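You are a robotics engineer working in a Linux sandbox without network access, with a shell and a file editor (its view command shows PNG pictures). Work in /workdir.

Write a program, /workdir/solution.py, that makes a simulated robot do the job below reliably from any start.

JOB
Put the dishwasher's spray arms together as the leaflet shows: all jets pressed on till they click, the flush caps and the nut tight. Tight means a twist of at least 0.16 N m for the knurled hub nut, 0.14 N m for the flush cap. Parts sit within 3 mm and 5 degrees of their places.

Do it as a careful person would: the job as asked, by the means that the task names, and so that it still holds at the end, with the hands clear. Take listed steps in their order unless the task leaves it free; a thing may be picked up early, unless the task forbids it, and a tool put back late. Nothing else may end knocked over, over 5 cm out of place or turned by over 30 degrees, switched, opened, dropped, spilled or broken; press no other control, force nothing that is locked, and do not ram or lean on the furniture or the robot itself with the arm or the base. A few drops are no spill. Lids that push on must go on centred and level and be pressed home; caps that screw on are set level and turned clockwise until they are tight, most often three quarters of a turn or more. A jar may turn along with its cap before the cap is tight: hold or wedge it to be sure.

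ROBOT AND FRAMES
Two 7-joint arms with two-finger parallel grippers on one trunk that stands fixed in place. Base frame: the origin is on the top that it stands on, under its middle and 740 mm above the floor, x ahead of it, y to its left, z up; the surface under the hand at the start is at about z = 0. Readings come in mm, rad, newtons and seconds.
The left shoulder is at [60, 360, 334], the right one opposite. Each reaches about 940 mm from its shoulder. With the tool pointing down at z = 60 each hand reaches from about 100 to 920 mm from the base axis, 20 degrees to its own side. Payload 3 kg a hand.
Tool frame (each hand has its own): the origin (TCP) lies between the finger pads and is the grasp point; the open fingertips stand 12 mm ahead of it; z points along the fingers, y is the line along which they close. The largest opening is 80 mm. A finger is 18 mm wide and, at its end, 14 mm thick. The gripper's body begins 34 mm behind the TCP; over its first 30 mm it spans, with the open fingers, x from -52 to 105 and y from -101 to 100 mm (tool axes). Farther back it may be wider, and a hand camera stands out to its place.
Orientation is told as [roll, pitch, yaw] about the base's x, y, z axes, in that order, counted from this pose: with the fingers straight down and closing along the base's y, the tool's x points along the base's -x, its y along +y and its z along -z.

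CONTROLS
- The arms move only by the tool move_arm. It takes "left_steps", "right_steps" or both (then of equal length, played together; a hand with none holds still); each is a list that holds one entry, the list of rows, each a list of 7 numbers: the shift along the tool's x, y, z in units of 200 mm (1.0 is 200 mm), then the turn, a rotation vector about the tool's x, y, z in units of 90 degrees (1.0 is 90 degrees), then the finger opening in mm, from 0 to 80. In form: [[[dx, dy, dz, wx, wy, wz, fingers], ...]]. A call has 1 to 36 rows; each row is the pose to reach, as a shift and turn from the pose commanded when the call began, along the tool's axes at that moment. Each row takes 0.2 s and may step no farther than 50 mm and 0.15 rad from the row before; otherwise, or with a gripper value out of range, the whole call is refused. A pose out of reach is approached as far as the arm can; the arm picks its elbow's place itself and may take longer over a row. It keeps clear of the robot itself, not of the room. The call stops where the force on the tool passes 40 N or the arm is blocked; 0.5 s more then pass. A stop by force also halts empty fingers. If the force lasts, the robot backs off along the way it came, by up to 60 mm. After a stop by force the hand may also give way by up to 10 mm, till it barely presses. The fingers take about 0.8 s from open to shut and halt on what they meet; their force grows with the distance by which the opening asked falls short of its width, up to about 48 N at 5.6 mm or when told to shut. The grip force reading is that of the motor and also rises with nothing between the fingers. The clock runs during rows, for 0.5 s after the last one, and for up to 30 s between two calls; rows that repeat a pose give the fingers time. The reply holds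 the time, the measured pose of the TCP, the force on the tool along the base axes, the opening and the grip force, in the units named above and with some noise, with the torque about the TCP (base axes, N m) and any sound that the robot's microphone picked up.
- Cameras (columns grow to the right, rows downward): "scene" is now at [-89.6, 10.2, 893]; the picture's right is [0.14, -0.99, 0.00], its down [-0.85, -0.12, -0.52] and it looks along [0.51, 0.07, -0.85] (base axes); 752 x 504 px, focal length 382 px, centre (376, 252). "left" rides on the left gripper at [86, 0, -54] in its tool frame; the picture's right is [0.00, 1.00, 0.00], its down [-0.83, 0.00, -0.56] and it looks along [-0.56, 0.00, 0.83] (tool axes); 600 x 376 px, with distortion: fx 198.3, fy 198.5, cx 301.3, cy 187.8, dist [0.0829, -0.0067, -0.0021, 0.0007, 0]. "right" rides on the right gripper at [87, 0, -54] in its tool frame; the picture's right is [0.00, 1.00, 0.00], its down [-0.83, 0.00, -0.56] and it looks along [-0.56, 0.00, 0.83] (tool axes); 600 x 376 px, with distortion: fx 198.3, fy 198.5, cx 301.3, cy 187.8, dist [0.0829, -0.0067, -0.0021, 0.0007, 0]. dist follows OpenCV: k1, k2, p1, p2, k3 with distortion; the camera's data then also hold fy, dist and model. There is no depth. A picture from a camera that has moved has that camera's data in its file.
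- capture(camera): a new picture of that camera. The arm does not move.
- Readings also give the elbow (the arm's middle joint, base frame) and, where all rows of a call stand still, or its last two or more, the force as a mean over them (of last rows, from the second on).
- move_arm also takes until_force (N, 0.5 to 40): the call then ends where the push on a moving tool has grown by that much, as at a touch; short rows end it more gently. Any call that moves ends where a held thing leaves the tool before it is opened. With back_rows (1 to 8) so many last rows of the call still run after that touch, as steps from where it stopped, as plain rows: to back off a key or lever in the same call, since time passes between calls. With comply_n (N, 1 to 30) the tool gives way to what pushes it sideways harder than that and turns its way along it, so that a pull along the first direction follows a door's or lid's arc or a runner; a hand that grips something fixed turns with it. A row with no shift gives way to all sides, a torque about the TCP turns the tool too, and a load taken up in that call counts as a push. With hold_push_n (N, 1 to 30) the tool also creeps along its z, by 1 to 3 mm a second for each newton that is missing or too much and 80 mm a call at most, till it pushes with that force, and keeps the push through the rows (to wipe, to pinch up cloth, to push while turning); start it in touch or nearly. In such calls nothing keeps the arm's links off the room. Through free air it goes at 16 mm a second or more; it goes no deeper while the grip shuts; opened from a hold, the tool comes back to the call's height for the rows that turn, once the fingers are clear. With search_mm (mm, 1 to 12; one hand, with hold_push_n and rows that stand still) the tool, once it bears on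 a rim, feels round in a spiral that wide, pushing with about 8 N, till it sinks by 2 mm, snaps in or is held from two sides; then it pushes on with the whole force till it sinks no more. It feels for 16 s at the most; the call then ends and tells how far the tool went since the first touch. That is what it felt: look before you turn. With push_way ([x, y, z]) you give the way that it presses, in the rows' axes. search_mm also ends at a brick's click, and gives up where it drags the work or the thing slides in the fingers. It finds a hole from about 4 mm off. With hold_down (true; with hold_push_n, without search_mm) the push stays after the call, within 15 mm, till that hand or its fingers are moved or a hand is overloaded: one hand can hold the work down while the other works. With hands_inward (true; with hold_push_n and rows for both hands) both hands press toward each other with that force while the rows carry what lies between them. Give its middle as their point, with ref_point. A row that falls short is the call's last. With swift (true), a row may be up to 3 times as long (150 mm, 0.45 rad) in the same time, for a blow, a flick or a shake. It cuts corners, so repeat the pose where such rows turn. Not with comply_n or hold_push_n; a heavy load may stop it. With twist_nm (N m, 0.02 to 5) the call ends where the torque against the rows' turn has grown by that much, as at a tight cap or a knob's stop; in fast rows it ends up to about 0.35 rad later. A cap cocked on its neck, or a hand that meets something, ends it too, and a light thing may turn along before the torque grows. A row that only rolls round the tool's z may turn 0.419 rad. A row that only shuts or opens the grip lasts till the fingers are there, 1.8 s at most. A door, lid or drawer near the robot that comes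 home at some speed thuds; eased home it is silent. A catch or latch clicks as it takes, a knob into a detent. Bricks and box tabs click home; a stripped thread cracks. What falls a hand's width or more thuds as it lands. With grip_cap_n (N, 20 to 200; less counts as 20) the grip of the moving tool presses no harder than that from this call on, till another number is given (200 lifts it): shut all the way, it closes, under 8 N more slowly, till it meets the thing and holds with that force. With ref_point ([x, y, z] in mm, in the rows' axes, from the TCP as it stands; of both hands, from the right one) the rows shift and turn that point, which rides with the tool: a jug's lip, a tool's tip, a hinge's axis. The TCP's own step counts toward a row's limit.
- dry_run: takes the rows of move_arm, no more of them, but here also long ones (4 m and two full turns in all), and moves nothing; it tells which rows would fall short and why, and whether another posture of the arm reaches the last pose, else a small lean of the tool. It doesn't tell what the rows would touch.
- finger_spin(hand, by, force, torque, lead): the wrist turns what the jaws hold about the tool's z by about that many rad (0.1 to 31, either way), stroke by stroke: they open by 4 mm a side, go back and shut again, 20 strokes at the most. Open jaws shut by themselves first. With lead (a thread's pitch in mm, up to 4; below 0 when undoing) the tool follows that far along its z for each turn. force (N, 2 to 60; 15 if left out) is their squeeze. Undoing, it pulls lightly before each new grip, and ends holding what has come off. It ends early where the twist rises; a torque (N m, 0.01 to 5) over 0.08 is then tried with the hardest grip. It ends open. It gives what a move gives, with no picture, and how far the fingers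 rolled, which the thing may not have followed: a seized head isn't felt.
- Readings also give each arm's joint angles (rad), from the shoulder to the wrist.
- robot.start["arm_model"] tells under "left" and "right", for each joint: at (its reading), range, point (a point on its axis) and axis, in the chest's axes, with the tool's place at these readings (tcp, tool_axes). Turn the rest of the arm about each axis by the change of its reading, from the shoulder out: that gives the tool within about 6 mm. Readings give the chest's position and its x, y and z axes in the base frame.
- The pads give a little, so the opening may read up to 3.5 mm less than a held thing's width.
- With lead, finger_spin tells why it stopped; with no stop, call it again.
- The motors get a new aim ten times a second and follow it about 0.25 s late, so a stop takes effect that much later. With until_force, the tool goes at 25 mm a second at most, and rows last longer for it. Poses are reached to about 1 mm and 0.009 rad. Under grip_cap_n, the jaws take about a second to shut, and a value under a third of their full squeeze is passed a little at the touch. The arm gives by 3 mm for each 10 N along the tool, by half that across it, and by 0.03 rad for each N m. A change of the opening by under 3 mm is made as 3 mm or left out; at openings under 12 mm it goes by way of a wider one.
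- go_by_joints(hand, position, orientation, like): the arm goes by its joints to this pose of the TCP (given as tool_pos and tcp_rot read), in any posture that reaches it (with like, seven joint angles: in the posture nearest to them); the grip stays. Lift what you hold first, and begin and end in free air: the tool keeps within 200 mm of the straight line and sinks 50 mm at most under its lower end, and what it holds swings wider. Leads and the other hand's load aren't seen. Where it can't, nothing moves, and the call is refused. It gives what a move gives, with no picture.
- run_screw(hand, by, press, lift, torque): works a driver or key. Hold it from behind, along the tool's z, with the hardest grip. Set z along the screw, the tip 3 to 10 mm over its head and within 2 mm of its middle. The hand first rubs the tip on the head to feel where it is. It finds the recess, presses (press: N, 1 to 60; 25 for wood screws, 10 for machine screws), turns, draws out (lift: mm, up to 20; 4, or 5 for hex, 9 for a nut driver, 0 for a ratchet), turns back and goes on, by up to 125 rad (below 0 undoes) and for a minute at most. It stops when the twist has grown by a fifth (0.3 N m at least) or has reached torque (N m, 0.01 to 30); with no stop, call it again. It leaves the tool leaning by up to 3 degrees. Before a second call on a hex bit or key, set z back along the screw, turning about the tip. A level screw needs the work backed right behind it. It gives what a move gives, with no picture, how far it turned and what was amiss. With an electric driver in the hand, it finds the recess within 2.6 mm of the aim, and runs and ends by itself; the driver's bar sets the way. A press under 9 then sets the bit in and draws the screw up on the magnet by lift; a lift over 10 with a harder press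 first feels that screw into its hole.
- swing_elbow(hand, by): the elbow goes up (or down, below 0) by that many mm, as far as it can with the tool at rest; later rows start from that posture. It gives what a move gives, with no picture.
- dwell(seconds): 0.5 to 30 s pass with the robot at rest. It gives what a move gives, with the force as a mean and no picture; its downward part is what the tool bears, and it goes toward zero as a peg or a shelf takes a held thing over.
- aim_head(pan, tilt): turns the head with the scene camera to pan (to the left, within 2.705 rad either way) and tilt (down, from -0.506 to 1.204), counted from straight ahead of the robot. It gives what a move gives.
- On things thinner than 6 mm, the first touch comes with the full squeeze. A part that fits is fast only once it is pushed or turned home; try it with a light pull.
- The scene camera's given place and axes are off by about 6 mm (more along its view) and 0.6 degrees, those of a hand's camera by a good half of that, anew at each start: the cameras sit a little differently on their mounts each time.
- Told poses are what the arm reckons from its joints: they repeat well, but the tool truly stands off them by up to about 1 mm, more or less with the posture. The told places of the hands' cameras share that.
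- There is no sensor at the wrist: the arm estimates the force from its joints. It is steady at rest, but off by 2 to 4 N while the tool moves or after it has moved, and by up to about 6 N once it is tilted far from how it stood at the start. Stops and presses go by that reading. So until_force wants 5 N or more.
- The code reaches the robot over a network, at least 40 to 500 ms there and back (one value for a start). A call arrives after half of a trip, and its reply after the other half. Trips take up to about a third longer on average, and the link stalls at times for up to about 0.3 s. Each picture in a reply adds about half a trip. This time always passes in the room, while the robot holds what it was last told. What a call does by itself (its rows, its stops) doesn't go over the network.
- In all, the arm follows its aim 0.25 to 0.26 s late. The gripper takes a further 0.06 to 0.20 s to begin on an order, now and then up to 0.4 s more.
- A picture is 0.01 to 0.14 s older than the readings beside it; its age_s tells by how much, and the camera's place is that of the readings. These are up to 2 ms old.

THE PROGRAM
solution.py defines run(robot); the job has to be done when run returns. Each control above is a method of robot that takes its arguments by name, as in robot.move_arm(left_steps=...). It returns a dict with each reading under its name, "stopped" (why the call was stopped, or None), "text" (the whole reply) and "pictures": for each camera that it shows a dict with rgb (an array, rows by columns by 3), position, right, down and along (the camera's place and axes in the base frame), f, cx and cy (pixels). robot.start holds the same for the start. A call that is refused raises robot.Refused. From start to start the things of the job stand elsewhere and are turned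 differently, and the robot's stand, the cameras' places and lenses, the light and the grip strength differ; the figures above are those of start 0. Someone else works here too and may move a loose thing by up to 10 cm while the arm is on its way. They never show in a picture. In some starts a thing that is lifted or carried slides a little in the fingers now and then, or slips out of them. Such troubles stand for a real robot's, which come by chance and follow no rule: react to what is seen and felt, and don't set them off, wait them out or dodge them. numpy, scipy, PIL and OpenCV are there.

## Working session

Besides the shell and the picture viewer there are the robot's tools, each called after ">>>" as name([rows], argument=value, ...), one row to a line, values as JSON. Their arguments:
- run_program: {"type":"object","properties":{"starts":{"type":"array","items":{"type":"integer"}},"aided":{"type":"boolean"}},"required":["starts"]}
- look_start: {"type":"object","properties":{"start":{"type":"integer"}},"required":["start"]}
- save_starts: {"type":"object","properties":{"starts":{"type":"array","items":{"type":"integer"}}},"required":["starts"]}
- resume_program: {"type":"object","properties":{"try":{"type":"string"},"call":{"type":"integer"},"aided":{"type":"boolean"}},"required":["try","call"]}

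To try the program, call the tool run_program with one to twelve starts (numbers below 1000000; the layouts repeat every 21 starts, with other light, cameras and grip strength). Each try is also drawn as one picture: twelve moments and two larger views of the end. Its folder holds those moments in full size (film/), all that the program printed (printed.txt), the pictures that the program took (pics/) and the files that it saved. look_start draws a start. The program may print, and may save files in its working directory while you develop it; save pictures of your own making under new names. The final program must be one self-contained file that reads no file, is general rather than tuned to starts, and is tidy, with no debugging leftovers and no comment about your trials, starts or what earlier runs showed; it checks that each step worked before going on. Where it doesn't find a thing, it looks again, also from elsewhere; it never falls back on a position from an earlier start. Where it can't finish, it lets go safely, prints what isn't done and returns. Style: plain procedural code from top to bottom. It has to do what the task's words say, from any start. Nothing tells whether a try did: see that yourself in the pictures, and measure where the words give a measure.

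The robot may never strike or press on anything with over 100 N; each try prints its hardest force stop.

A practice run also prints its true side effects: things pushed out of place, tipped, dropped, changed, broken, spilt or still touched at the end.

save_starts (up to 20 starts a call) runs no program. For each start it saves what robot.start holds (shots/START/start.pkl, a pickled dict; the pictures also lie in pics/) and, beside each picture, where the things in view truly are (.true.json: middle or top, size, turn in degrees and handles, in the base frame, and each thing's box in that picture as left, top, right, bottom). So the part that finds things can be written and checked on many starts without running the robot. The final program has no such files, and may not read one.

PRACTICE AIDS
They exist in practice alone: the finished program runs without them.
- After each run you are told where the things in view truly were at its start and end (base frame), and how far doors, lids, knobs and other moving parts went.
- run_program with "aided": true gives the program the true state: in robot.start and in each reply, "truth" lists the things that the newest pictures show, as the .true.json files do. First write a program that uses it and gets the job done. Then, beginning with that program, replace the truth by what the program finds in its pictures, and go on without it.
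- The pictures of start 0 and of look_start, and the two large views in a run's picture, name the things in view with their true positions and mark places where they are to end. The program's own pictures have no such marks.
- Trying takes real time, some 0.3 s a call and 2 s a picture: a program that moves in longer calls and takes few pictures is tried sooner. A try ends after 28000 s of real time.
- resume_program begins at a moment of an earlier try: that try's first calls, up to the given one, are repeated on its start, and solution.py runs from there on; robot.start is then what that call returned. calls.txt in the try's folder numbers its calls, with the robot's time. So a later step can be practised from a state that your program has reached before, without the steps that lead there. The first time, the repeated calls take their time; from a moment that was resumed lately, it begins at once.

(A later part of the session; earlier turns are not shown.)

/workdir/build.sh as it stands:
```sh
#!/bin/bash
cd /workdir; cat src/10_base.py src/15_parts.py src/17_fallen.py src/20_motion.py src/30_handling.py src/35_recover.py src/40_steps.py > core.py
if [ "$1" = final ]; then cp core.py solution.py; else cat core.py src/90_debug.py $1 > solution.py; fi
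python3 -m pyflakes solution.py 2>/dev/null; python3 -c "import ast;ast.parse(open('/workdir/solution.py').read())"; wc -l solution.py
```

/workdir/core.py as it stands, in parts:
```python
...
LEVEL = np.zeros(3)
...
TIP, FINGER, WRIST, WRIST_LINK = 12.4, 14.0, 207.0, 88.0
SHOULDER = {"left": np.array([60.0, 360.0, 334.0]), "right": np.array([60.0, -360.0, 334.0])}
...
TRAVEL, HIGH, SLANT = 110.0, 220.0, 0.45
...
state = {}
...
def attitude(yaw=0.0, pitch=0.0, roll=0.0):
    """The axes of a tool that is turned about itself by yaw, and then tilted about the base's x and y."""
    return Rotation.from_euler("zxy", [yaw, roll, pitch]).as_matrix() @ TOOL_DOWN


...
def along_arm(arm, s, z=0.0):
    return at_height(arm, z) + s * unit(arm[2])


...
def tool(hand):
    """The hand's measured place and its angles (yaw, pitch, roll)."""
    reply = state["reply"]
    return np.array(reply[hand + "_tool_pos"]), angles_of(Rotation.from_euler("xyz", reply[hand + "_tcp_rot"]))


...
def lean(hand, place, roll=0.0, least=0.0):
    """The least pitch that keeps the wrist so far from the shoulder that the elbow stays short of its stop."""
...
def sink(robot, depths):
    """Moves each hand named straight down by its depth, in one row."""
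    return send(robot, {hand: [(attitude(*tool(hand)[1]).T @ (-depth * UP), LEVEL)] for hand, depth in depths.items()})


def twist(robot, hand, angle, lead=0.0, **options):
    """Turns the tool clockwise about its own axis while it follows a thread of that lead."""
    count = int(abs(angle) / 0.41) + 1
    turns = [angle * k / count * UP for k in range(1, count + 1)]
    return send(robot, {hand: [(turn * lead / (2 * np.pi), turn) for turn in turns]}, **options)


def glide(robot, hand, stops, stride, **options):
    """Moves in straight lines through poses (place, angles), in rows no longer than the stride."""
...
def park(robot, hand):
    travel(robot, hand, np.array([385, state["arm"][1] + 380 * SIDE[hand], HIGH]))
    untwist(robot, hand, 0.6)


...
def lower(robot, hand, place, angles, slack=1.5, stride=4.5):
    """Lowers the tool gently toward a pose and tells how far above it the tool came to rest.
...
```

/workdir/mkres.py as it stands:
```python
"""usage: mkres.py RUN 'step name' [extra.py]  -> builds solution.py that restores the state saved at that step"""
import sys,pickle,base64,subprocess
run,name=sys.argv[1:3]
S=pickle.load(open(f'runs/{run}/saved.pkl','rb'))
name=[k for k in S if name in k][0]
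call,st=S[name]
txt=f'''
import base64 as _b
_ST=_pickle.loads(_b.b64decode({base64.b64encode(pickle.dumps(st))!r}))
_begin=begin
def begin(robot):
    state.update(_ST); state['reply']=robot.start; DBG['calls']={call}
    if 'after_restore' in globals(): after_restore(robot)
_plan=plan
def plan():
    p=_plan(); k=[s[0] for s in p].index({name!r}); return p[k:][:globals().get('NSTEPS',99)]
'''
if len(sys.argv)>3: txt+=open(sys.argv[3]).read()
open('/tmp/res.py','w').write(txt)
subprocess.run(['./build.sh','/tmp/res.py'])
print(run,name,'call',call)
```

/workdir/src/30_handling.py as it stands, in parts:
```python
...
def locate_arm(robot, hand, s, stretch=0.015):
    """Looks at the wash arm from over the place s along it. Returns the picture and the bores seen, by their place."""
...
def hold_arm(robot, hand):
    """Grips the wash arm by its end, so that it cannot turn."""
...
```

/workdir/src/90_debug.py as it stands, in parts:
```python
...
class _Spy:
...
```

```bash
cd /workdir && awk '/===== press on the white jet at 72/{f=1} f' runs/026_start61/printed.txt | head -60 | cut -c1-330
```

```text
[  890.7 #706] ===== press on the white jet at 72 mm (cpu 23)
[  893.6 #709] locate_arm  left 0 -> ({..},{..}) arm=[423.7 -73. ] 85.3
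[  910.3 #727] closer white jet [567.46  75.19   0.  ] tri [567.33  75.37   0.24] 0.18
[  913.6 #728] lower  left [567.46  75.19  37.4 ] [0. 0. 0.] -> -0.30 p=[567.3  74.8  37.1] F=[0.7, -0.8, 0.9] Tz=0.14 w=25.3 gf=0.1
[  914.5 #730] closer white jet [567.46  75.19   0.  ] tri [567.17  75.57   0.49] 0.37
[  916.8 #731] lower  left [567.46  75.19  16.9 ] [0. 0. 0.] -> -0.40 p=[567.3  74.9  16.5] F=[0.9, -1.0, 1.9] Tz=0.07 w=25.3 gf=0.1
[  917.9 #732] fingers  left 0 -> None p=[567.3  74.8  16.6] F=[0.9, -1.1, 2.1] Tz=0.07 w=17.0 gf=48.6
[  917.9 #732] grasp  left white jet [567.46  75.19   0.  ] [567.46  75.19  16.9 ] [0. 0. 0.] -> True 
[  920.9 #735] HELD white rinse jet true-assumed [-0.2 -0.9  0.2] tilt 0
[  920.9 #735] locate_arm  left 0 -> ({..},{..}) arm=[423.3 -73.1] 85.3
[  922.2 #737] HELD white rinse jet true-assumed [-0.5 -0.7  0.1] tilt 0
[  922.2 #737] check_load {..} left -> [0.45 0.09] 
[  929.4 #740] EVENT {'reach': 'ached as far as the arm can: row 3 (row 3: joint 1, 6 at its end (1 is at the shoulder); short by 6.0 mm and 0.0 rad)[[0.845, 0.49, -0.056, 1.958, 0.038, 0.693, 0.763], [2.861, -0.562, -1.936, 2.925, 0.6, -0.579, 0.098]]'} [295.6, -55.9, 90.7] [1.5, -3.1, 2.9] 0.0
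[  930.5 #741] EVENT {'reach': 'ached as far as the arm can: row 3 (row 3: joint 1, 6 at its end (1 is at the shoulder); short by 3.0 mm and 0.0 rad)[[0.845, 0.49, -0.056, 1.958, 0.038, 0.693, 0.763], [2.857, -0.569, -1.944, 2.925, 0.59, -0.579, 0.089]]'} [296.4, -56.8, 89.0] [2.3, -2.6, 1.4] 0.0
[  931.7 #742] EVENT {'reach': 'ached as far as the arm can: row 3 (row 3: joint 1, 6 at its end (1 is at the shoulder); short by 4.0 mm and 0.0 rad)[[0.845, 0.49, -0.056, 1.958, 0.038, 0.693, 0.763], [2.866, -0.56, -1.948, 2.92, 0.602, -0.562, 0.087]]'} [296.2, -57.0, 87.4] [1.4, -3.2, 1.0] 0.0
[  932.9 #743] EVENT {'reach': 'ached as far as the arm can: row 3 (row 3: joint 1, 6 at its end (1 is at the shoulder); short by 4.0 mm and 0.017 rad)[[0.845, 0.49, -0.056, 1.958, 0.038, 0.693, 0.763], [2.871, -0.572, -1.962, 2.918, 0.595, -0.572, 0.082]]'} [296.4, -58.0, 84.9] [2.5, -1.9, 2.5] 0.0
[  934.0 #744] EVENT {'reach': 'ached as far as the arm can: row 3 (row 3: joint 1, 6 at its end (1 is at the shoulder); short by 4.0 mm and 0.017 rad)[[0.845, 0.49, -0.056, 1.958, 0.038, 0.693, 0.763], [2.871, -0.578, -1.967, 2.915, 0.593, -0.564, 0.079]]'} [297.1, -57.8, 83.1] [0.6, -2.8, 2.0] 0.0
[  935.0 #745] EVENT {'reach': 'ached as far as the arm can: row 2 (row 2: joint 1, 6 at its end (1 is at the shoulder); short by 3.0 mm and 0.0 rad)[[0.845, 0.49, -0.056, 1.958, 0.038, 0.693, 0.763], [2.871, -0.578, -1.967, 2.915, 0.593, -0.564, 0.079]]'} [297.1, -57.8, 83.2] [0.6, -2.8, 1.9] 0.0
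[  935.0 #745] lower  right [294.3  -55.54  72.41] [ 0.   -0.2   0.45] -> 10.79 p=[297.1 -57.8  83.2] F=[0.6, -2.8, 1.9] Tz=0.13 w=0.0 gf=38.2
press on the white jet at 72 mm: the right hand cannot get down on the rinse arm
[  946.3 #750] JOINTS right [0.401, -0.618, -0.757, 2.845, -0.559, 0.852, 0.131] -> [-0.312, -0.476, 0.038, 2.873, 0.028, 0.744, -0.304] [385.1, -452.7, 219.7] None
[  955.0 #752] lower  left [ 276.79 -272.52   26.6 ] [0. 0. 0.] -> 0.40 p=[ 276.8 -272.7   27. ] F=[-0.3, -0.1, 1.3] Tz=0.08 w=17.0 gf=49.0
[  956.8 #753] lower  left [ 276.79 -272.52   15.1 ] [0. 0. 0.] -> 1.40 p=[ 277.1 -272.2   16.5] F=[-0.6, 0.3, 3.9] Tz=0.11 w=17.0 gf=49.0
[  957.7 #754] fingers  left 25.00 -> None p=[ 276.8 -272.3   15.3] F=[-0.9, -0.3, 0.8] Tz=0.09 w=25.0 gf=0.0
[  965.5 #758] locate_arm  left 0 -> ({..},{..}) arm=[424.1 -73.7] 85.3
[  970.3 #763] EVENT {'reach': 'ched as far as the arm can: row 1 (row 1: the arm would meet the other arm; short by 29.0 mm and 0.0 rad)[[1.152, 0.62, 0.08, 1.717, -0.061, 0.801, 1.255], [-0.311, -0.476, 0.037, 2.871, 0.028, 0.744, -0.302]]'} [289.7, -273.1, 130.3] [1.4, 0.5, -0.4] 25.0
[  971.0 #764] EVENT {'reach': 'ched as far as the arm can: row 1 (row 1: the arm would meet the other arm; short by 20.0 mm and 0.0 rad)[[1.15, 0.62, 0.08, 1.717, -0.061, 0.801, 1.255], [-0.311, -0.476, 0.037, 2.873, 0.028, 0.744, -0.302]]'} [289.7, -273.1, 130.3] [1.3, 0.5, -0.4] 25.0
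press on the white jet at 72 mm: the left hand did not get to [ 290. -332.  130.]: out of reach
[  977.6 #767] locate_arm  left 0 -> ({..},{..}) arm=[423.8 -73. ] 85.3
[  982.5 #772] EVENT {'reach': 'ched as far as the arm can: row 1 (row 1: the arm would meet the other arm; short by 30.0 mm and 0.0 rad)[[1.23, 0.62, -0.007, 1.716, 0.007, 0.806, 1.216], [-0.311, -0.476, 0.037, 2.873, 0.026, 0.744, -0.302]]'} [289.2, -272.9, 130.1] [1.2, 0.2, 0.1] 25.0
[  983.2 #773] EVENT {'reach': 'ched as far as the arm can: row 1 (row 1: the arm would meet the other arm; short by 20.0 mm and 0.0 rad)[[1.23, 0.62, -0.009, 1.716, 0.007, 0.806, 1.216], [-0.311, -0.476, 0.037, 2.873, 0.026, 0.744, -0.302]]'} [289.2, -272.9, 130.0] [1.2, 0.2, 0.1] 25.0
press on the white jet at 72 mm: the left hand did not get to [ 290. -332.  130.]: out of reach
[  989.9 #776] locate_arm  left 0 -> ({..},{..}) arm=[423.8 -73.1] 85.3
[  995.1 #781] EVENT {'reach': 'ched as far as the arm can: row 1 (row 1: the arm would meet the other arm; short by 28.0 mm and 0.0 rad)[[1.237, 0.627, -0.01, 1.71, -0.003, 0.803, 1.23], [-0.311, -0.476, 0.037, 2.873, 0.026, 0.744, -0.302]]'} [288.4, -274.5, 128.0] [-0.1, -0.1, 0.0] 25.0
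[  995.8 #782] EVENT {'reach': 'ched as far as the arm can: row 1 (row 1: the arm would meet the other arm; short by 19.0 mm and 0.0 rad)[[1.236, 0.627, -0.01, 1.71, -0.003, 0.803, 1.229], [-0.311, -0.476, 0.037, 2.873, 0.026, 0.744, -0.302]]'} [288.5, -274.5, 128.2] [-0.1, -0.1, 0.0] 25.0
press on the white jet at 72 mm: the left hand did not get to [ 290. -332.  130.]: out of reach
[ 1003.3 #785] locate_arm  left 0 -> ({..},{..}) arm=[423.7 -72.8] 85.3
[ 1008.8 #790] EVENT {'reach': 'ched as far as the arm can: row 1 (row 1: the arm would meet the other arm; short by 31.0 mm and 0.0 rad)[[1.312, 0.621, -0.106, 1.714, 0.091, 0.813, 1.166], [-0.311, -0.476, 0.037, 2.873, 0.026, 0.744, -0.302]]'} [292.2, -271.4, 130.9] [1.7, -0.2, 0.4] 25.0
[ 1009.6 #791] EVENT {'reach': 'ched as far as the arm can: row 1 (row 1: the arm would meet the other arm; short by 15.0 mm and 0.0 rad)[[1.312, 0.621, -0.106, 1.714, 0.091, 0.813, 1.166], [-0.311, -0.476, 0.037, 2.873, 0.026, 0.744, -0.302]]'} [292.2, -271.4, 130.8] [1.7, -0.2, 0.4] 25.0
press on the white jet at 72 mm: the left hand did not get to [ 290. -332.  130.]: out of reach
[ 1016.4 #794] locate_arm  left 0 -> ({..},{..}) arm=[423.7 -72.8] 85.3
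[ 1021.7 #799] EVENT {'reach': 'ched as far as the arm can: row 1 (row 1: the arm would meet the other arm; short by 28.0 mm and 0.0 rad)[[1.239, 0.621, -0.016, 1.716, 0.007, 0.798, 1.218], [-0.309, -0.476, 0.037, 2.873, 0.026, 0.744, -0.302]]'} [288.6, -274.1, 129.6] [1.0, 0.9, 0.0] 25.0
[ 1022.5 #800] EVENT {'reach': 'ched as far as the arm can: row 1 (row 1: the arm would meet the other arm; short by 20.0 mm and 0.0 rad)[[1.239, 0.621, -0.016, 1.717, 0.007, 0.798, 1.218], [-0.309, -0.476, 0.037, 2.873, 0.026, 0.744, -0.302]]'} [288.6, -274.1, 129.7] [1.1, 0.9, 0.2] 25.0
press on the white jet at 72 mm: the left hand did not get to [ 290. -332.  130.]: out of reach
[ 1029.9 #803] locate_arm  left 0 -> ({..},{..}) arm=[423.7 -72.7] 85.6
[ 1035.5 #808] EVENT {'reach': 'ched as far as the arm can: row 1 (row 1: the arm would meet the other arm; short by 30.0 mm and 0.0 rad)[[1.288, 0.62, -0.073, 1.723, 0.054, 0.796, 1.19], [-0.309, -0.478, 0.037, 2.873, 0.026, 0.744, -0.302]]'} [289.6, -271.8, 128.8] [0.3, 0.3, 0.2] 25.0
[ 1036.3 #809] EVENT {'reach': 'ched as far as the arm can: row 1 (row 1: the arm would meet the other arm; short by 15.0 mm and 0.0 rad)[[1.288, 0.62, -0.073, 1.723, 0.054, 0.796, 1.19], [-0.309, -0.478, 0.037, 2.873, 0.026, 0.744, -0.302]]'} [289.5, -271.8, 128.7] [0.4, 0.2, 0.2] 25.0
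press on the white jet at 72 mm: the left hand did not get to [ 290. -332.  130.]: out of reach
[ 1044.3 #812] locate_arm  left 0 -> ({..},{..}) arm=[423.8 -72.9] 85.3
[ 1050.3 #817] EVENT {'reach': 'ched as far as the arm can: row 1 (row 1: the arm would meet the other arm; short by 30.0 mm and 0.0 rad)[[1.264, 0.62, -0.045, 1.716, 0.035, 0.808, 1.201], [-0.309, -0.478, 0.035, 2.873, 0.026, 0.744, -0.302]]'} [289.6, -272.1, 129.9] [1.3, 0.3, 1.2] 25.0
[ 1051.0 #818] EVENT {'reach': 'ched as far as the arm can: row 1 (row 1: the arm would meet the other arm; short by 15.0 mm and 0.0 rad)[[1.264, 0.62, -0.045, 1.716, 0.035, 0.808, 1.201], [-0.309, -0.478, 0.035, 2.873, 0.026, 0.744, -0.302]]'} [289.6, -272.1, 129.8] [1.3, 0.3, 1.1] 25.0
press on the white jet at 72 mm: the left hand did not get to [ 290. -332.  130.]: out of reach
[ 1058.3 #821] locate_arm  left 0 -> ({..},{..}) arm=[423.7 -72.8] 85.3
[ 1064.2 #826] EVENT {'reach': 'ched as far as the arm can: row 1 (row 1: the arm would meet the other arm; short by 30.0 mm and 0.0 rad)[[1.278, 0.62, -0.063, 1.719, 0.052, 0.799, 1.19], [-0.309, -0.478, 0.035, 2.873, 0.026, 0.744, -0.302]]'} [290.0, -272.7, 129.6] [0.6, -0.1, 0.3] 25.0
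[ 1065.0 #827] EVENT {'reach': 'ched as far as the arm can: row 1 (row 1: the arm would meet the other arm; short by 19.0 mm and 0.0 rad)[[1.278, 0.623, -0.063, 1.714, 0.052, 0.801, 1.192], [-0.309, -0.478, 0.035, 2.873, 0.026, 0.744, -0.302]]'} [290.1, -273.9, 129.5] [0.5, 0.1, 0.4] 25.0
press on the white jet at 72 mm: the left hand did not get to [ 290. -332.  130.]: out of reach
[ 1073.0 #830] locate_arm  left 0 -> ({..},{..}) arm=[423.8 -73. ] 85.3
[ 1078.9 #835] EVENT {'reach': 'ched as far as the arm can: row 1 (row 1: the arm would meet the other arm; short by 31.0 mm and 0.0 rad)[[1.271, 0.616, -0.056, 1.717, 0.04, 0.81, 1.197], [-0.309, -0.478, 0.035, 2.873, 0.026, 0.744, -0.302]]'} [289.7, -271.6, 131.0] [0.0, -0.3, 0.4] 25.0
[ 1079.7 #836] EVENT {'reach': 'ched as far as the arm can: row 1 (row 1: the arm would meet the other arm; short by 15.0 mm and 0.0 rad)[[1.271, 0.616, -0.056, 1.717, 0.04, 0.81, 1.197], [-0.309, -0.478, 0.035, 2.873, 0.026, 0.744, -0.302]]'} [289.7, -271.6, 131.0] [0.0, -0.3, 0.3] 25.0
press on the white jet at 72 mm: the left hand did not get to [ 290. -332.  130.]: out of reach
```

```bash
cd /workdir && sed -n 178,203p runs/026_start47/printed.txt | cut -c1-220; echo; sed -n 135,156p runs/026_start61/printed.txt | cut -c1-220; echo; sed -n 415,432p runs/026_start47/calls.txt | cut -c1-260; sed -n 285,310p runs/026_start15/printed.txt | cut -c1-200
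```

```text
[  503.8 #383] HELD flush cap true-assumed [-1.3  0.4  0.2] tilt 0
[  505.7 #384] lower  left [439.32 250.43  39.5 ] [-0.  0.  0.] -> 0.10 p=[439.  250.6  39.6] F=[-2.2, -0.6, -0.6] Tz=-0.03 w=30.0 gf=41.1
[  507.3 #385] fingers  left 38.00 -> None p=[439.  250.5  39.6] F=[-2.1, -0.7, -1.1] Tz=-0.03 w=38.2 gf=0.0
[  508.6 #387] locate_arm  left 208 -> ({..},{70: '[436.98 112.07  37.  ]', 112: '[437.63 154.29  37.  ]', 154: '[438.37 196.4   37.  ]'}) arm=[435.8  42.3] 89.1
[  512.1 #388] lower  left [439.25 250.24  56.4 ] [0. 0. 0.] -> 0.00 p=[439.8 250.3  56.4] F=[0.0, -0.8, -1.5] Tz=-0.06 w=22.1 gf=0.0
[  514.1 #389] lower  left [439.25 250.24  46.4 ] [0. 0. 0.] -> 4.20 p=[439.1 250.   50.6] F=[-1.5, -0.9, -0.4] Tz=-0.01 w=22.1 gf=0.0
[  514.1 #389] feel_top  left [439.25 250.24  38.  ] 22 -> 0.20 p=[439.1 250.   50.6] F=[-1.5, -0.9, -0.4] Tz=-0.01 w=22.1 gf=0.0
[  515.4 #390] ===== tighten the left flush cap (cpu 15)
[  520.1 #393] locate_arm  right -208 -> ({..},{-154: '[ 431.81 -111.63   37.  ]', -112: '[432.65 -69.4   37.  ]', -70: '[433.37 -27.    37.  ]'}) arm=[434.7  42.6] 88.9
[  527.1 #395] lower  right [ 430.85 -165.33   52.  ] [1.55 0.   0.  ] -> -0.70 p=[ 431.2 -165.8   51.3] F=[0.1, 1.9, 2.4] Tz=0.1 w=55.7 gf=0.1
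[  533.2 #400] lower  right [ 430.85 -165.33   15.4 ] [1.55 0.   0.  ] -> -1.00 p=[ 430.  -164.9   14.4] F=[0.3, 0.1, 2.4] Tz=0.06 w=55.7 gf=0.1
[  538.8 #405] fingers  right 0 -> None p=[ 431.2 -165.5   15.1] F=[0.9, 0.7, 1.3] Tz=-0.02 w=38.4 gf=41.4
[  541.6 #407] locate_arm  left 208 -> ({..},{70: '[437.32 111.1   37.  ]', 112: '[437.91 153.33  37.  ]', 154: '[438.43 195.56  37.  ]'}) arm=[436.4  41.3] 89.2
[  546.0 #408] lower  left [439.15 249.32  38.4 ] [0. 0. 0.] -> 0.50 p=[439.1 249.1  38.9] F=[1.5, -0.6, -1.2] Tz=0.09 w=41.0 gf=0.0
[  549.3 #411] fingers  left 0 -> None p=[438.7 250.   38.5] F=[0.2, 2.8, -1.5] Tz=-0.1 w=30.2 gf=41.4
[  553.7 #413] fingers  left 41.50 -> None p=[438.9 249.9  37.1] F=[-0.2, -1.8, -0.9] Tz=-0.09 w=41.3 gf=0.1
[  559.2 #417] fingers  left 0 -> None p=[438.9 249.6  37.7] F=[-1.0, 2.0, -0.2] Tz=0.07 w=30.7 gf=40.4
[  562.9 #419] fingers  left 41.50 -> None p=[439.2 248.9  36.9] F=[0.6, -1.2, -1.1] Tz=-0.17 w=41.8 gf=0.0
[  568.5 #423] fingers  left 0 -> None p=[439.4 249.9  38.1] F=[-1.3, 1.7, -1.6] Tz=-0.05 w=30.2 gf=41.2
[  574.2 #425] fingers  left 41.50 -> None p=[439.8 249.1  37.1] F=[-1.5, 0.0, -1.1] Tz=-0.09 w=41.3 gf=0.0
[  577.7 #427] EVENT {'stopped': 'stopped in row 1 (right hand): the force on the tool passed its limit at 40 N (the readings are from after the stop); the commanded pose is now the measured one'} [439.7, 249.5, 37.5] [-
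tighten the left flush cap: the left hand did not get to [439. 249.  38.]: stopped in row 1 (right hand): the force on the tool passed its limit at 40 N (the readings are from after the stop); the commanded pose is now t
[  582.4 #430] fingers  right 46.40 -> None p=[ 430.6 -166.2   14.1] F=[0.8, 0.6, 1.6] Tz=0.16 w=46.3 gf=0.1
[  590.3 #434] locate_arm  right -208 -> ({..},{-154: '[ 432.4  -111.99   37.  ]', -112: '[433.12 -69.74  37.  ]', -70: '[433.98 -27.46  37.  ]'}) arm=[435.3  42.2] 88.9
[  597.3 #436] lower  right [ 431.37 -165.72   52.  ] [1.55 0.   0.  ] -> -0.10 p=[ 431.7 -166.3   51.9] F=[0.5, 0.8, 2.8] Tz=-0.08 w=56.4 gf=0.1
[  600.7 #438] lower  right [ 431.37 -165.72   15.4 ] [1.55 0.   0.  ] -> -0.60 p=[ 431.2 -165.1   14.8] F=[0.1, 1.5, 0.5] Tz=0.2 w=56.4 gf=0.1

[  314.2 #276] ===== tighten the right flush cap (cpu 14)
[  318.5 #279] locate_arm  left 208 -> ({..},{70: '[428.76  -5.08  37.  ]', 112: '[432.58  36.91  37.  ]', 154: '[436.29  78.9   37.  ]', 208: '[440.65 132.94  28.5 ]'}) arm=[422.9 -74.6] 85.1
[  324.4 #281] lower  left [440.75 132.65  52.  ] [-1.66  0.    0.  ] -> 0.40 p=[440.6 133.1  52.4] F=[0.6, -0.4, 0.4] Tz=0.1 w=55.7 gf=0.0
[  329.8 #286] lower  left [440.75 132.65  15.4 ] [-1.66  0.    0.  ] -> -0.10 p=[440.7 132.3  15.3] F=[0.1, -0.2, 0.8] Tz=0.08 w=55.7 gf=0.0
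[  333.5 #290] fingers  left 0 -> None p=[440.8 132.8  15.5] F=[0.1, 1.3, 1.4] Tz=0.0 w=38.4 gf=48.6
[  335.3 #292] locate_arm  right -208 -> ({..},{-154: '[ 408.82 -226.6    37.  ]', -112: '[ 412.71 -184.48   37.  ]', -70: '[ 416.34 -142.33   37.  ]'}) arm=[422.6 -72.9] 84.9
[  339.4 #293] lower  right [ 404.08 -280.09   38.4 ] [0. 0. 0.] -> 0.40 p=[ 404.1 -280.5   38.8] F=[1.1, -2.6, 2.1] Tz=0.06 w=41.6 gf=0.0
[  344.1 #297] fingers  right 0 -> None p=[ 404.  -280.7   37.4] F=[2.7, -3.1, 1.2] Tz=0.1 w=30.1 gf=48.8
[  347.8 #299] fingers  right 41.50 -> None p=[ 403.8 -280.4   37.3] F=[1.5, -2.9, 0.6] Tz=0.03 w=41.0 gf=0.0
[  352.7 #303] fingers  right 0 -> None p=[ 403.3 -280.7   38.3] F=[2.3, -1.6, -1.4] Tz=0.03 w=30.7 gf=49.4
[  356.0 #305] fingers  right 41.50 -> None p=[ 403.6 -280.2   36.8] F=[2.4, -2.6, 1.3] Tz=0.14 w=41.6 gf=0.0
[  359.4 #307] fingers  right 0 -> None p=[ 403.5 -280.9   37.2] F=[1.1, -3.9, 0.6] Tz=0.08 w=29.8 gf=49.2
[  363.3 #309] fingers  right 41.50 -> None p=[ 403.3 -280.8   36. ] F=[-0.6, -0.5, 1.9] Tz=0.1 w=41.9 gf=0.1
[  370.5 #315] fingers  right 0 -> None p=[ 403.6 -280.3   37.7] F=[1.6, -4.6, 1.1] Tz=-0.07 w=30.4 gf=49.2
[  373.4 #316] EVENT {'stopped': 'stopped in row 7 (right hand): the torque grew by the amount asked; the commanded pose is now the measured one'} [404.0, -280.5, 37.1] [1.7, -2.1, 1.9] 30.4
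[  374.5 #317] fingers  right 41.50 -> None p=[ 404.2 -280.6   37.1] F=[2.0, -0.6, -0.2] Tz=0.04 w=41.6 gf=0.0
[  375.3 #318] EVENT {'stopped': 'stopped in row 1 (left hand): the force on the tool passed its limit at 40 N (the readings are from after the stop); the commanded pose is now the measured one'} [404.2, -280.6, 37.0] [1
[  380.9 #320] fingers  right 0 -> None p=[ 404.  -280.2   38.4] F=[0.5, -4.4, -1.0] Tz=-0.08 w=30.1 gf=48.6
[  382.4 #322] twist_tight  right -0.08 -> True p=[ 403.2 -280.4   38.5] F=[1.9, -3.5, 1.3] Tz=0.66 w=30.1 gf=48.9
[  383.4 #323] fingers  right 41.50 -> None p=[ 404.2 -280.2   38.3] F=[0.7, -3.8, -0.9] Tz=0.12 w=41.3 gf=0.1
[  389.7 #326] lower  right [ 404.08 -280.09   52.4 ] [0. 0. 0.] -> 0.30 p=[ 404.6 -280.    52.7] F=[2.0, -0.7, 1.4] Tz=0.11 w=22.1 gf=0.1
[  391.5 #327] lower  right [ 404.08 -280.09   42.4 ] [0. 0. 0.] -> 4.10 p=[ 404.3 -279.7   46.5] F=[1.9, -2.6, 1.6] Tz=0.09 w=22.1 gf=0.0

415 557.1 s move_arm
416 558.0 s move_arm
417 559.2 s move_arm
418 561.8 s move_arm
419 562.9 s move_arm
420 565.4 s move_arm
421 566.2 s move_arm
422 567.1 s move_arm
423 568.5 s move_arm
424 572.3 s move_arm
425 574.2 s move_arm
426 576.7 s move_arm
427 577.7 s move_arm
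428 579.4 s move_arm
429 581.3 s move_arm
430 582.4 s move_arm
431 585.7 s move_arm
432 587.6 s move_arm
[  778.1 #559] lower  right [440.62  19.95  82.4 ] [0. 0. 0.] -> 3.70 p=[441.2  20.8  86.1] F=[0.4, -1.4, 0.3] Tz=0.05 w=22.1 gf=0.1
[  778.1 #559] feel_top  right [440.62  19.95  74.  ] 22 -> -0.30 p=[441.2  20.8  86.1] F=[0.4, -1.4, 0.3] Tz=0.05 w=22.1 gf=0.1
[  779.3 #560] ===== tighten the hub nut (cpu 20)
[  784.3 #563] locate_arm  left 208 -> ({..},{70: '[448.82  88.27  37.  ]', 112: '[453.52 130.21  37.  ]', 154: '[458.11 172.23  37.  ]'}) arm=[441.2  18.9] 83.7
[  791.0 #565] lower  left [464.05 225.65  52.  ] [-1.68  0.    0.  ] -> 0.00 p=[464.1 225.8  52. ] F=[1.2, -0.1, -0.7] Tz=-0.03 w=56.2 gf=0.0
[  793.5 #566] lower  left [464.05 225.65  15.4 ] [-1.68  0.    0.  ] -> -0.50 p=[463.9 225.8  14.9] F=[0.9, -0.2, 0.0] Tz=0.06 w=56.2 gf=0.0
[  794.9 #567] fingers  left 0 -> None p=[463.9 225.8  15.1] F=[2.4, -0.2, -0.1] Tz=0.16 w=38.4 gf=40.7
[  798.1 #569] locate_arm  right 0 -> ({..},{..}) arm=[440.6  20.1] 83.9
[  801.2 #570] lower  right [440.62  20.06  70.4 ] [0. 0. 0.] -> 0.10 p=[441.3  19.7  70.5] F=[-0.8, -0.6, 0.8] Tz=0.08 w=43.2 gf=0.1
[  807.2 #575] HOLD left [-2.4, 1.4, 12.9] [464.0, 225.8, 14.9] ['right_steps']
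[  810.0 #577] fingers  right 0 -> None p=[440.4  19.8  70.1] F=[-0.3, -1.3, 0.4] Tz=-0.02 w=32.4 gf=41.2
[  814.1 #579] fingers  right 43.70 -> None p=[440.5  20.6  70.2] F=[-0.8, -1.0, 2.1] Tz=0.05 w=43.4 gf=0.0
[  818.8 #582] fingers  right 0 -> None p=[440.8  19.6  71. ] F=[-2.4, -1.8, 1.2] Tz=0.0 w=33.4 gf=40.8
[  822.5 #584] fingers  right 43.70 -> None p=[441.2  20.5  69.8] F=[-0.2, -1.5, 0.4] Tz=-0.05 w=43.4 gf=0.1
[  826.7 #586] fingers  right 0 -> None p=[441.   19.5  70.3] F=[-1.7, -3.6, 1.1] Tz=0.04 w=32.4 gf=40.6
[  830.7 #588] fingers  right 43.70 -> None p=[441.   20.2  69.1] F=[-0.3, -0.7, -0.5] Tz=0.02 w=43.4 gf=0.1
[  834.4 #590] fingers  right 0 -> None p=[441.   19.6  69.6] F=[0.1, -2.5, -0.4] Tz=0.12 w=33.4 gf=41.0
[  838.0 #592] fingers  right 43.70 -> None p=[441.   20.3  68.4] F=[-0.9, -1.4, -0.3] Tz=-0.03 w=43.2 gf=0.0
[  842.5 #595] HOLD left [-5.6, 1.4, 17.0] [464.0, 225.8, 14.7] ['right_steps']
[  846.0 #598] fingers  right 0 -> None p=[440.7  19.7  70.5] F=[-0.9, -2.7, 0.1] Tz=0.18 w=32.4 gf=41.0
[  849.9 #600] fingers  right 43.70 -> None p=[440.7  20.1  70.4] F=[-1.5, -1.6, 0.2] Tz=0.04 w=43.4 gf=0.0
[  855.1 #603] fingers  right 0 -> None p=[441.3  19.2  70.5] F=[-2.4, -2.1, 2.0] Tz=-0.01 w=33.1 gf=41.1
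[  861.1 #605] fingers  right 43.70 -> None p=[440.6  19.6  70.2] F=[0.0, -1.1, -0.4] Tz=0.08 w=43.2 gf=0.0
[  868.8 #611] fingers  right 0 -> None p=[440.8  19.8  70.1] F=[-2.2, -2.6, 0.7] Tz=0.1 w=32.4 gf=41.0
[  872.4 #613] fingers  right 43.70 -> None p=[441.  21.  70.] F=[0.9, -0.2, 0.6] Tz=0.13 w=43.4 gf=0.2
[  876.6 #615] fingers  right 0 -> None p=[441.5  19.5  69.9] F=[0.6, -2.3, 1.1] Tz=0.1 w=33.1 gf=41.3
```

```bash
cd /workdir && cat > /tmp/m.py <<'E'
exec(open('core.py').read())
def metric(hand,place,pitch,roll):
    back = -attitude(0, pitch, roll)[:, 2]
    wrist = np.array(place) + WRIST * back - SHOULDER[hand]
    return np.hypot(wrist @ back, np.linalg.norm(np.cross(wrist, back)) - WRIST_LINK)
for hub in ((425,-75),(443,19),(436,43),(447,107),(462,121),(476,122),(420,-30),(492,-75)):
    for dy,dz in ((0,0),(0,25),(-170,50),(-250,50)):
        p=np.array([hub[0]-130,hub[1]+18+dy,72+dz]); 
        print(hub,dy,dz,[round(metric('right',p,pt,SLANT)) for pt in (-0.2,-0.1,0,0.1,0.2,0.3)], round(lean('right',p,SLANT,-0.2),2),round(lean('right',p,SLANT,0),2))
E
python3 /tmp/m.py; grep -n 'other arm' runs/023_start49/printed.txt runs/023_start60/printed.txt | head -8 | cut -c1-330; cat runs/025*/printed.txt | tail -60 | cut -c1-200
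```

```text
(425, -75) 0 0 [242, 247, 253, 262, 273, 285] -0.2 0.0
(425, -75) 0 25 [231, 237, 245, 254, 266, 279] -0.2 0.0
(425, -75) -170 50 [128, 140, 154, 171, 189, 208] 0.4 0.4
(425, -75) -250 50 [119, 134, 151, 170, 189, 209] 0.4 0.4
(443, 19) 0 0 [320, 325, 331, 339, 349, 359] -0.2 0.0
(443, 19) 0 25 [312, 317, 325, 333, 343, 354] -0.2 0.0
(443, 19) -170 50 [185, 194, 206, 220, 235, 251] 0.16 0.16
(443, 19) -250 50 [149, 160, 175, 191, 209, 228] 0.3 0.3
(436, 43) 0 0 [336, 340, 346, 354, 362, 372] -0.2 0.0
(436, 43) 0 25 [327, 333, 340, 348, 357, 367] -0.2 0.0
(436, 43) -170 50 [194, 203, 213, 226, 240, 255] 0.12 0.12
(436, 43) -250 50 [152, 162, 176, 191, 208, 226] 0.32 0.32
(447, 107) 0 0 [393, 398, 404, 411, 419, 428] -0.2 0.0
(447, 107) 0 25 [386, 391, 398, 405, 414, 423] -0.2 0.0
(447, 107) -170 50 [245, 253, 262, 273, 286, 299] -0.2 0.0
(447, 107) -250 50 [193, 202, 214, 227, 242, 258] 0.1 0.1
(462, 121) 0 0 [412, 417, 423, 430, 438, 447] -0.2 0.0
(462, 121) 0 25 [405, 411, 417, 425, 433, 443] -0.2 0.0
(462, 121) -170 50 [265, 273, 282, 293, 306, 319] -0.2 0.0
(462, 121) -250 50 [212, 222, 233, 247, 262, 277] -0.06 0.0
(476, 122) 0 0 [419, 424, 431, 438, 447, 457] -0.2 0.0
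(476, 122) 0 25 [413, 419, 425, 433, 442, 452] -0.2 0.0
(476, 122) -170 50 [275, 283, 293, 305, 317, 331] -0.2 0.0
(476, 122) -250 50 [224, 233, 246, 259, 274, 290] -0.16 0.0
(420, -30) 0 0 [271, 276, 282, 290, 299, 310] -0.2 0.0
(420, -30) 0 25 [261, 267, 274, 282, 292, 304] -0.2 0.0
(420, -30) -170 50 [142, 151, 164, 179, 195, 212] 0.38 0.38
(420, -30) -250 50 [116, 129, 144, 162, 181, 201] 0.44 0.44
(492, -75) 0 0 [284, 291, 300, 311, 324, 338] -0.2 0.0
(492, -75) 0 25 [275, 283, 293, 305, 318, 333] -0.2 0.0
(492, -75) -170 50 [190, 203, 219, 237, 255, 274] 0.04 0.04
(492, -75) -250 50 [184, 200, 217, 236, 256, 276] 0.06 0.06
runs/023_start49/printed.txt:337:[  976.3 #711] EVENT {'reach': 'ached as far as the arm can: row 5 (row 5: the arm would meet the other arm; short by 4.0 mm and 0.0 rad)[[0.093, 0.038, 0.503, 2.683, -0.04, 0.424, 0.632], [0.637, 0.787, 0.086, 1.649, 0.63, 0.494, 0.166]]'} [599.3, 128.2, 80.4] [-2.7, -0.2, -0.8] 0.0
runs/023_start49/printed.txt:345:[  993.0 #724] EVENT {'reach': 'ached as far as the arm can: row 1 (row 1: the arm would meet the other arm; short by 29.0 mm and 0.0 rad)[[0.187, 0.087, 0.401, 2.679, -0.079, 0.379, 0.66], [0.63, 0.791, 0.093, 1.651, 0.628, 0.494, 0.155]]'} [599.0, 126.4, 78.6] [-2.0, -0.9, -1.8] 0.0
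runs/023_start49/printed.txt:347:[  993.9 #725] EVENT {'reach': 'ached as far as the arm can: row 1 (row 1: the arm would meet the other arm; short by 13.0 mm and 0.0 rad)[[0.187, 0.087, 0.401, 2.681, -0.079, 0.379, 0.66], [0.63, 0.785, 0.091, 1.653, 0.627, 0.497, 0.157]]'} [599.0, 126.4, 80.7] [-2.1, -0.8, -1.7] 0.0
runs/023_start49/printed.txt:349:[  994.7 #726] EVENT {'reach': 'ached as far as the arm can: row 1 (row 1: the arm would meet the other arm; short by 15.0 mm and 0.0 rad)[[0.187, 0.087, 0.401, 2.681, -0.079, 0.379, 0.66], [0.63, 0.785, 0.091, 1.653, 0.627, 0.497, 0.157]]'} [599.0, 126.4, 80.7] [-2.2, -0.8, -1.7] 0.0
runs/023_start49/printed.txt:351:[  995.6 #727] EVENT {'reach': 'ached as far as the arm can: row 1 (row 1: the arm would meet the other arm; short by 15.0 mm and 0.0 rad)[[0.187, 0.087, 0.401, 2.681, -0.079, 0.379, 0.66], [0.63, 0.785, 0.091, 1.653, 0.627, 0.497, 0.157]]'} [599.0, 126.4, 80.7] [-2.1, -0.8, -1.7] 0.0
runs/023_start49/printed.txt:353:[  996.5 #728] EVENT {'reach': 'ached as far as the arm can: row 1 (row 1: the arm would meet the other arm; short by 15.0 mm and 0.0 rad)[[0.187, 0.087, 0.401, 2.681, -0.079, 0.379, 0.66], [0.63, 0.785, 0.091, 1.653, 0.627, 0.497, 0.157]]'} [599.0, 126.4, 80.7] [-2.1, -0.8, -1.7] 0.0
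runs/023_start49/printed.txt:355:[  997.3 #729] EVENT {'reach': 'ached as far as the arm can: row 1 (row 1: the arm would meet the other arm; short by 15.0 mm and 0.0 rad)[[0.187, 0.087, 0.401, 2.681, -0.079, 0.379, 0.66], [0.63, 0.785, 0.091, 1.653, 0.627, 0.497, 0.157]]'} [599.0, 126.4, 80.7] [-2.1, -0.8, -1.6] 0.0
runs/023_start49/printed.txt:357:[  998.2 #730] EVENT {'reach': 'ached as far as the arm can: row 1 (row 1: the arm would meet the other arm; short by 15.0 mm and 0.0 rad)[[0.187, 0.087, 0.401, 2.681, -0.079, 0.379, 0.66], [0.63, 0.785, 0.091, 1.653, 0.627, 0.497, 0.157]]'} [599.0, 126.4, 80.7] [-2.1, -0.8, -1.7] 0.0
[ 297.37 -215.23    0.  ]
[   12.4 #4] lower  left [ 297.37 -215.23    3.  ] [0 0 0] -> 9.30 p=[ 296.8 -215.5   12.3] F=[1.2, 0.1, 1.7] Tz=0.02 w=30.7 gf=0.2
PROBE 0 [ 296.8 -215.5   12.3] finger limit 12.4 [-0.01, 0.0, 0.02] [0.92, 0.761, 0.255, 1.88, -0.342, 0.543, 1.403]
[   21.5 #8] lower  left [ 297.37 -215.23    3.  ] [ 0.   -0.35  0.  ] -> 11.40 p=[ 296.6 -215.5   14.4] F=[1.2, -0.2, 1.8] Tz=0.04 w=30.7 gf=0.5
PROBE -0.35 [ 296.6 -215.5   14.4] finger limit 14.7 [0.1, 0.04, 0.04] [1.216, 0.723, -0.017, 1.923, -0.737, 0.473, 1.862]
[   30.9 #12] lower  left [ 297.37 -215.23    3.  ] [ 0.   -0.45  0.  ] -> 11.90 p=[ 296.6 -215.3   14.9] F=[-0.4, -0.5, 1.7] Tz=0.1 w=30.7 gf=0.0
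PROBE -0.45 [ 296.6 -215.3   14.9] finger limit 15.1 [0.07, 0.27, 0.1] [1.293, 0.728, -0.079, 1.916, -0.862, 0.504, 2.005]
[   40.9 #16] lower  left [ 297.37 -215.23    3.  ] [ 0.   -0.55  0.  ] -> 11.90 p=[ 296.6 -215.5   14.9] F=[1.1, -0.3, -0.2] Tz=0.1 w=30.7 gf=0.0
PROBE -0.55 [ 296.6 -215.5   14.9] finger limit 15.3 [0.2, 0.1, 0.1] [1.48, 0.75, -0.253, 1.923, -0.852, 0.482, 2.072]
[   50.5 #20] lower  left [ 297.37 -215.23    3.  ] [ 0.   -0.65  0.  ] -> 16.30 p=[ 297.  -215.1   19.3] F=[1.9, -0.6, 0.7] Tz=0.01 w=30.7 gf=0.2
PROBE -0.65 [ 297.  -215.1   19.3] finger limit 15.3 [0.05, 0.25, 0.01] [1.929, 0.899, -0.679, 1.976, -0.4, 0.353, 1.852]
[   60.6 #24] lower  left [ 297.37 -215.23    3.  ] [0.  0.7 0. ] -> 12.00 p=[ 298.  -215.5   15. ] F=[0.6, 0.3, 1.3] Tz=0.16 w=30.7 gf=0.7
PROBE 0.7 [ 298.  -215.5   15. ] finger limit 15.3 [0.04, -0.09, 0.16] [0.918, 0.922, 0.134, 1.534, 0.524, 1.145, 0.691]
[   71.0 #28] lower  left [ 297.37 -215.23    3.  ] [0.  0.8 0. ] -> 12.00 p=[ 297.7 -214.5   15. ] F=[0.3, -0.2, 0.9] Tz=0.07 w=30.7 gf=0.0
PROBE 0.8 [ 297.7 -214.5   15. ] finger limit 15.1 [0.13, -0.13, 0.07] [0.874, 0.972, 0.162, 1.47, 0.552, 1.241, 0.674]
[   81.6 #32] lower  left [ 297.37 -215.23    3.  ] [0.  0.9 0. ] -> 11.50 p=[ 297.8 -215.4   14.5] F=[0.5, 0.8, 1.6] Tz=0.2 w=30.7 gf=0.0
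PROBE 0.9 [ 297.8 -215.4   14.5] finger limit 14.8 [0.06, -0.01, 0.2] [0.838, 1.037, 0.188, 1.382, 0.564, 1.347, 0.679]
[   92.1 #36] lower  left [ 297.37 -215.23    3.  ] [0. 1. 0.] -> 17.70 p=[ 297.7 -216.1   20.7] F=[0.4, 1.5, 1.9] Tz=0.14 w=30.7 gf=0.1
PROBE 1.0 [ 297.7 -216.1   20.7] finger limit 14.3 [-0.1, -0.2, 0.14] [0.801, 1.079, 0.218, 1.323, 0.581, 1.431, 0.675]
[  101.5 #40] lower  left [ 297.37 -215.23    3.  ] [0.  1.1 0. ] -> 26.70 p=[ 297.2 -215.1   29.7] F=[-2.0, 0.5, 4.5] Tz=0.23 w=30.7 gf=0.1
PROBE 1.1 [ 297.2 -215.1   29.7] finger limit 13.6 [0.09, -0.49, 0.23] [0.75, 1.131, 0.271, 1.253, 0.578, 1.529, 0.702]
[  110.0 #44] lower  left [ 297.37 -215.23    3.  ] [0.   1.25 0.  ] -> 39.60 p=[ 298.5 -215.1   42.6] F=[0.7, 0.1, 0.2] Tz=0.14 w=30.7 gf=0.2
PROBE 1.25 [ 298.5 -215.1   42.6] finger limit 12.5 [0.04, -0.09, 0.14] [0.7, 1.223, 0.332, 1.131, 0.593, 1.676, 0.742]
```

```bash
cd /workdir && ls -d runs/024*; for d in runs/024*; do echo == $d; grep -v '^\[' $d/printed.txt | cut -c1-200 | head -70; done; grep -n 'other arm' runs/023_start60/printed.txt | head -3 | cut -c1-330; grep -n '=====' runs/023_start60/printed.txt | tail -3; ls /tmp/*.py
```

```text
runs/024_start0
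== runs/024_start0
right hand would fall short: row 25, 26, 27, 28 (row 25: the arm would meet the other arm; short by 10.0 mm and 0.0 rad; no clear posture reaches the last pose from here; it does with the tool turned 
{'stopped': None, 'right hand would fall short': 'row 25, 26, 27, 28 (row 25: the arm would meet the other arm; short by 10.0 mm and 0.0 rad; no clear posture reaches the last pose from here; it does 
(490, 133) -0.1 -72 125 [0.349, 0.047, 0.197] [(100, 'other arm'), (110, 'other arm'), (40, 'other arm'), (120, 'other arm'), (60, 'other arm'), 140, (120, 'other arm')]
(490, 133) -0.1 -72 85 [0.358, 0.173, 0.175] [(100, 'other arm'), (120, 'other arm'), (70, 'other arm'), (120, 'other arm'), (70, 'other arm'), 140, (110, 'other arm')]
(490, 133) -0.1 72 125 [0.44, 0.339, 0.0] [(-10, 'other arm'), (40, 'other arm'), 140, (-50, 'other arm'), 140, (-10, 'other arm'), 140]
(490, 133) -0.1 72 85 [0.433, 0.429, 0.003] [(-30, 'other arm'), (10, 'other arm'), 140, (-70, 'other arm'), 140, (-40, 'other arm'), (50, 'other arm')]
(490, 133) 0.1 -72 125 [0.641, 0.061, -0.059] [(60, 'other arm'), (80, 'other arm'), (0, 'other arm'), (100, 'stretched'), (20, 'other arm'), (130, 'stretched'), (70, 'other arm')]
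(490, 133) 0.1 -72 85 [0.634, 0.187, -0.051] [(60, 'other arm'), (80, 'other arm'), (40, 'other arm'), (90, 'other arm'), (30, 'other arm'), (130, 'stretched'), (80, 'other arm')]
(490, 133) 0.1 72 125 [0.745, 0.346, -0.323] [(30, 'other arm'), (80, 'other arm'), 140, (-30, 'other arm'), 140, (20, 'other arm'), 140]
(490, 133) 0.1 72 85 [0.714, 0.436, -0.284] [(0, 'other arm'), (40, 'other arm'), 140, (-50, 'other arm'), 140, (-10, 'other arm'), (90, 'other arm')]
(430, 133) -0.1 -72 125 [0.182, -0.084, 0.476] [140, 140, (100, 'other arm'), 140, (130, 'other arm'), 140, 140]
(430, 133) -0.1 -72 85 [0.152, 0.087, 0.449] [140, 140, (100, 'other arm'), 140, (130, 'other arm'), 140, 140]
(430, 133) -0.1 72 125 [0.234, 0.23, 0.243] [(0, 'other arm'), (50, 'other arm'), 140, (-40, 'other arm'), 140, (0, 'other arm'), (110, 'other arm')]
(430, 133) -0.1 72 85 [0.248, 0.328, 0.218] [(-10, 'other arm'), (20, 'other arm'), 140, (-50, 'other arm'), (130, 'other arm'), (-20, 'other arm'), (60, 'other arm')]
(430, 133) 0.1 -72 125 [0.421, -0.054, 0.255] [(110, 'other arm'), (110, 'other arm'), (70, 'other arm'), 140, (90, 'other arm'), 140, (110, 'other arm')]
(430, 133) 0.1 -72 85 [0.405, 0.096, 0.239] [(110, 'other arm'), (120, 'other arm'), (70, 'other arm'), 140, (90, 'other arm'), 140, 140]
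(430, 133) 0.1 72 125 [0.431, 0.204, 0.03] [(30, 'other arm'), (80, 'other arm'), 140, (-10, 'other arm'), 140, (30, 'other arm'), 140]
(430, 133) 0.1 72 85 [0.431, 0.311, 0.03] [(10, 'other arm'), (50, 'other arm'), 140, (-30, 'other arm'), 140, (0, 'other arm'), (90, 'other arm')]
374:[  963.8 #770] EVENT {'reach': 'ached as far as the arm can: row 9 (row 9: the arm would meet the other arm; short by 14.0 mm and 0.0 rad)[[0.658, 0.293, -0.162, 2.293, 0.086, 0.553, 0.433], [0.778, 0.408, 0.363, 2.321, 1.047, 0.072, 0.047]]'} [332.3, 124.7, 98.7] [-1.0, -3.5, -1.6] 0.0
375:[  964.6 #771] EVENT {'reach': 'ached as far as the arm can: row 1 (row 1: the arm would meet the other arm; short by 14.0 mm and 0.0 rad)[[0.658, 0.293, -0.162, 2.293, 0.086, 0.555, 0.435], [0.775, 0.408, 0.367, 2.32, 1.049, 0.07, 0.045]]'} [332.8, 125.1, 99.0] [0.5, -3.7, -1.8] 0.0
392:[ 1010.6 #801] EVENT {'reach': 'ached as far as the arm can: row 9 (row 9: the arm would meet the other arm; short by 16.0 mm and 0.0 rad)[[0.614, 0.293, -0.119, 2.286, 0.072, 0.567, 0.433], [1.007, 0.382, 0.129, 2.299, 1.211, 0.155, -0.058]]'} [333.6, 122.9, 101.2] [0.4, -1.6, -1.3] 0.0
342:[  883.4 #697] ===== press on the white jet at -72 mm (cpu 25)
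362:[  931.7 #740] ===== press on the white jet at 72 mm (cpu 26)
508:[ 1284.9 #1011] ===== clear the hands (cpu 32)
/tmp/a.py
/tmp/drop.py
/tmp/dry.py
/tmp/exp.py
/tmp/m.py
/tmp/probe.py
/tmp/res.py
/tmp/x.py
```

```bash
cd /workdir && cat > /tmp/hold.py <<'E'
def run(robot):
    robot = _Spy(robot); begin(robot)
    hand='left'; H='right'
    def show(tag):
        r=state['reply']; print(tag, DBG['calls'], r['t'], r[H+'_tool_pos'], r[H+'_wrist_force'], r[H+'_torque'], r[H+'_joint angles'], '|', r[hand+'_tool_pos'], r.get('stopped'))
    park(robot, hand); hold_arm(robot, H); show('held'); print(state['reply']['text'])
    state[hand]['width']=41
    locate_arm(robot, hand, 208); show('loc')
    place=along_arm(state['arm'],208,38.4)
    lower(robot, hand, place, LEVEL); show('low')
    for variant in ('plain','raised'):
        if variant=='raised':
            sink(robot,{H:-1.0}); show('raise')
        for k in range(45):
            if k%5==0: twist(robot, hand, 0.8*(-1)**(k//5))
            else: glide(robot, hand, [(place, tool(hand)[1]*[1,0,0])], 42)
            show(variant)
E
python3 mkres.py 026_start47 "tighten the left flush cap" /tmp/hold.py
```

```text
1363 solution.py
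026_start47 tighten the left flush cap call 390
```

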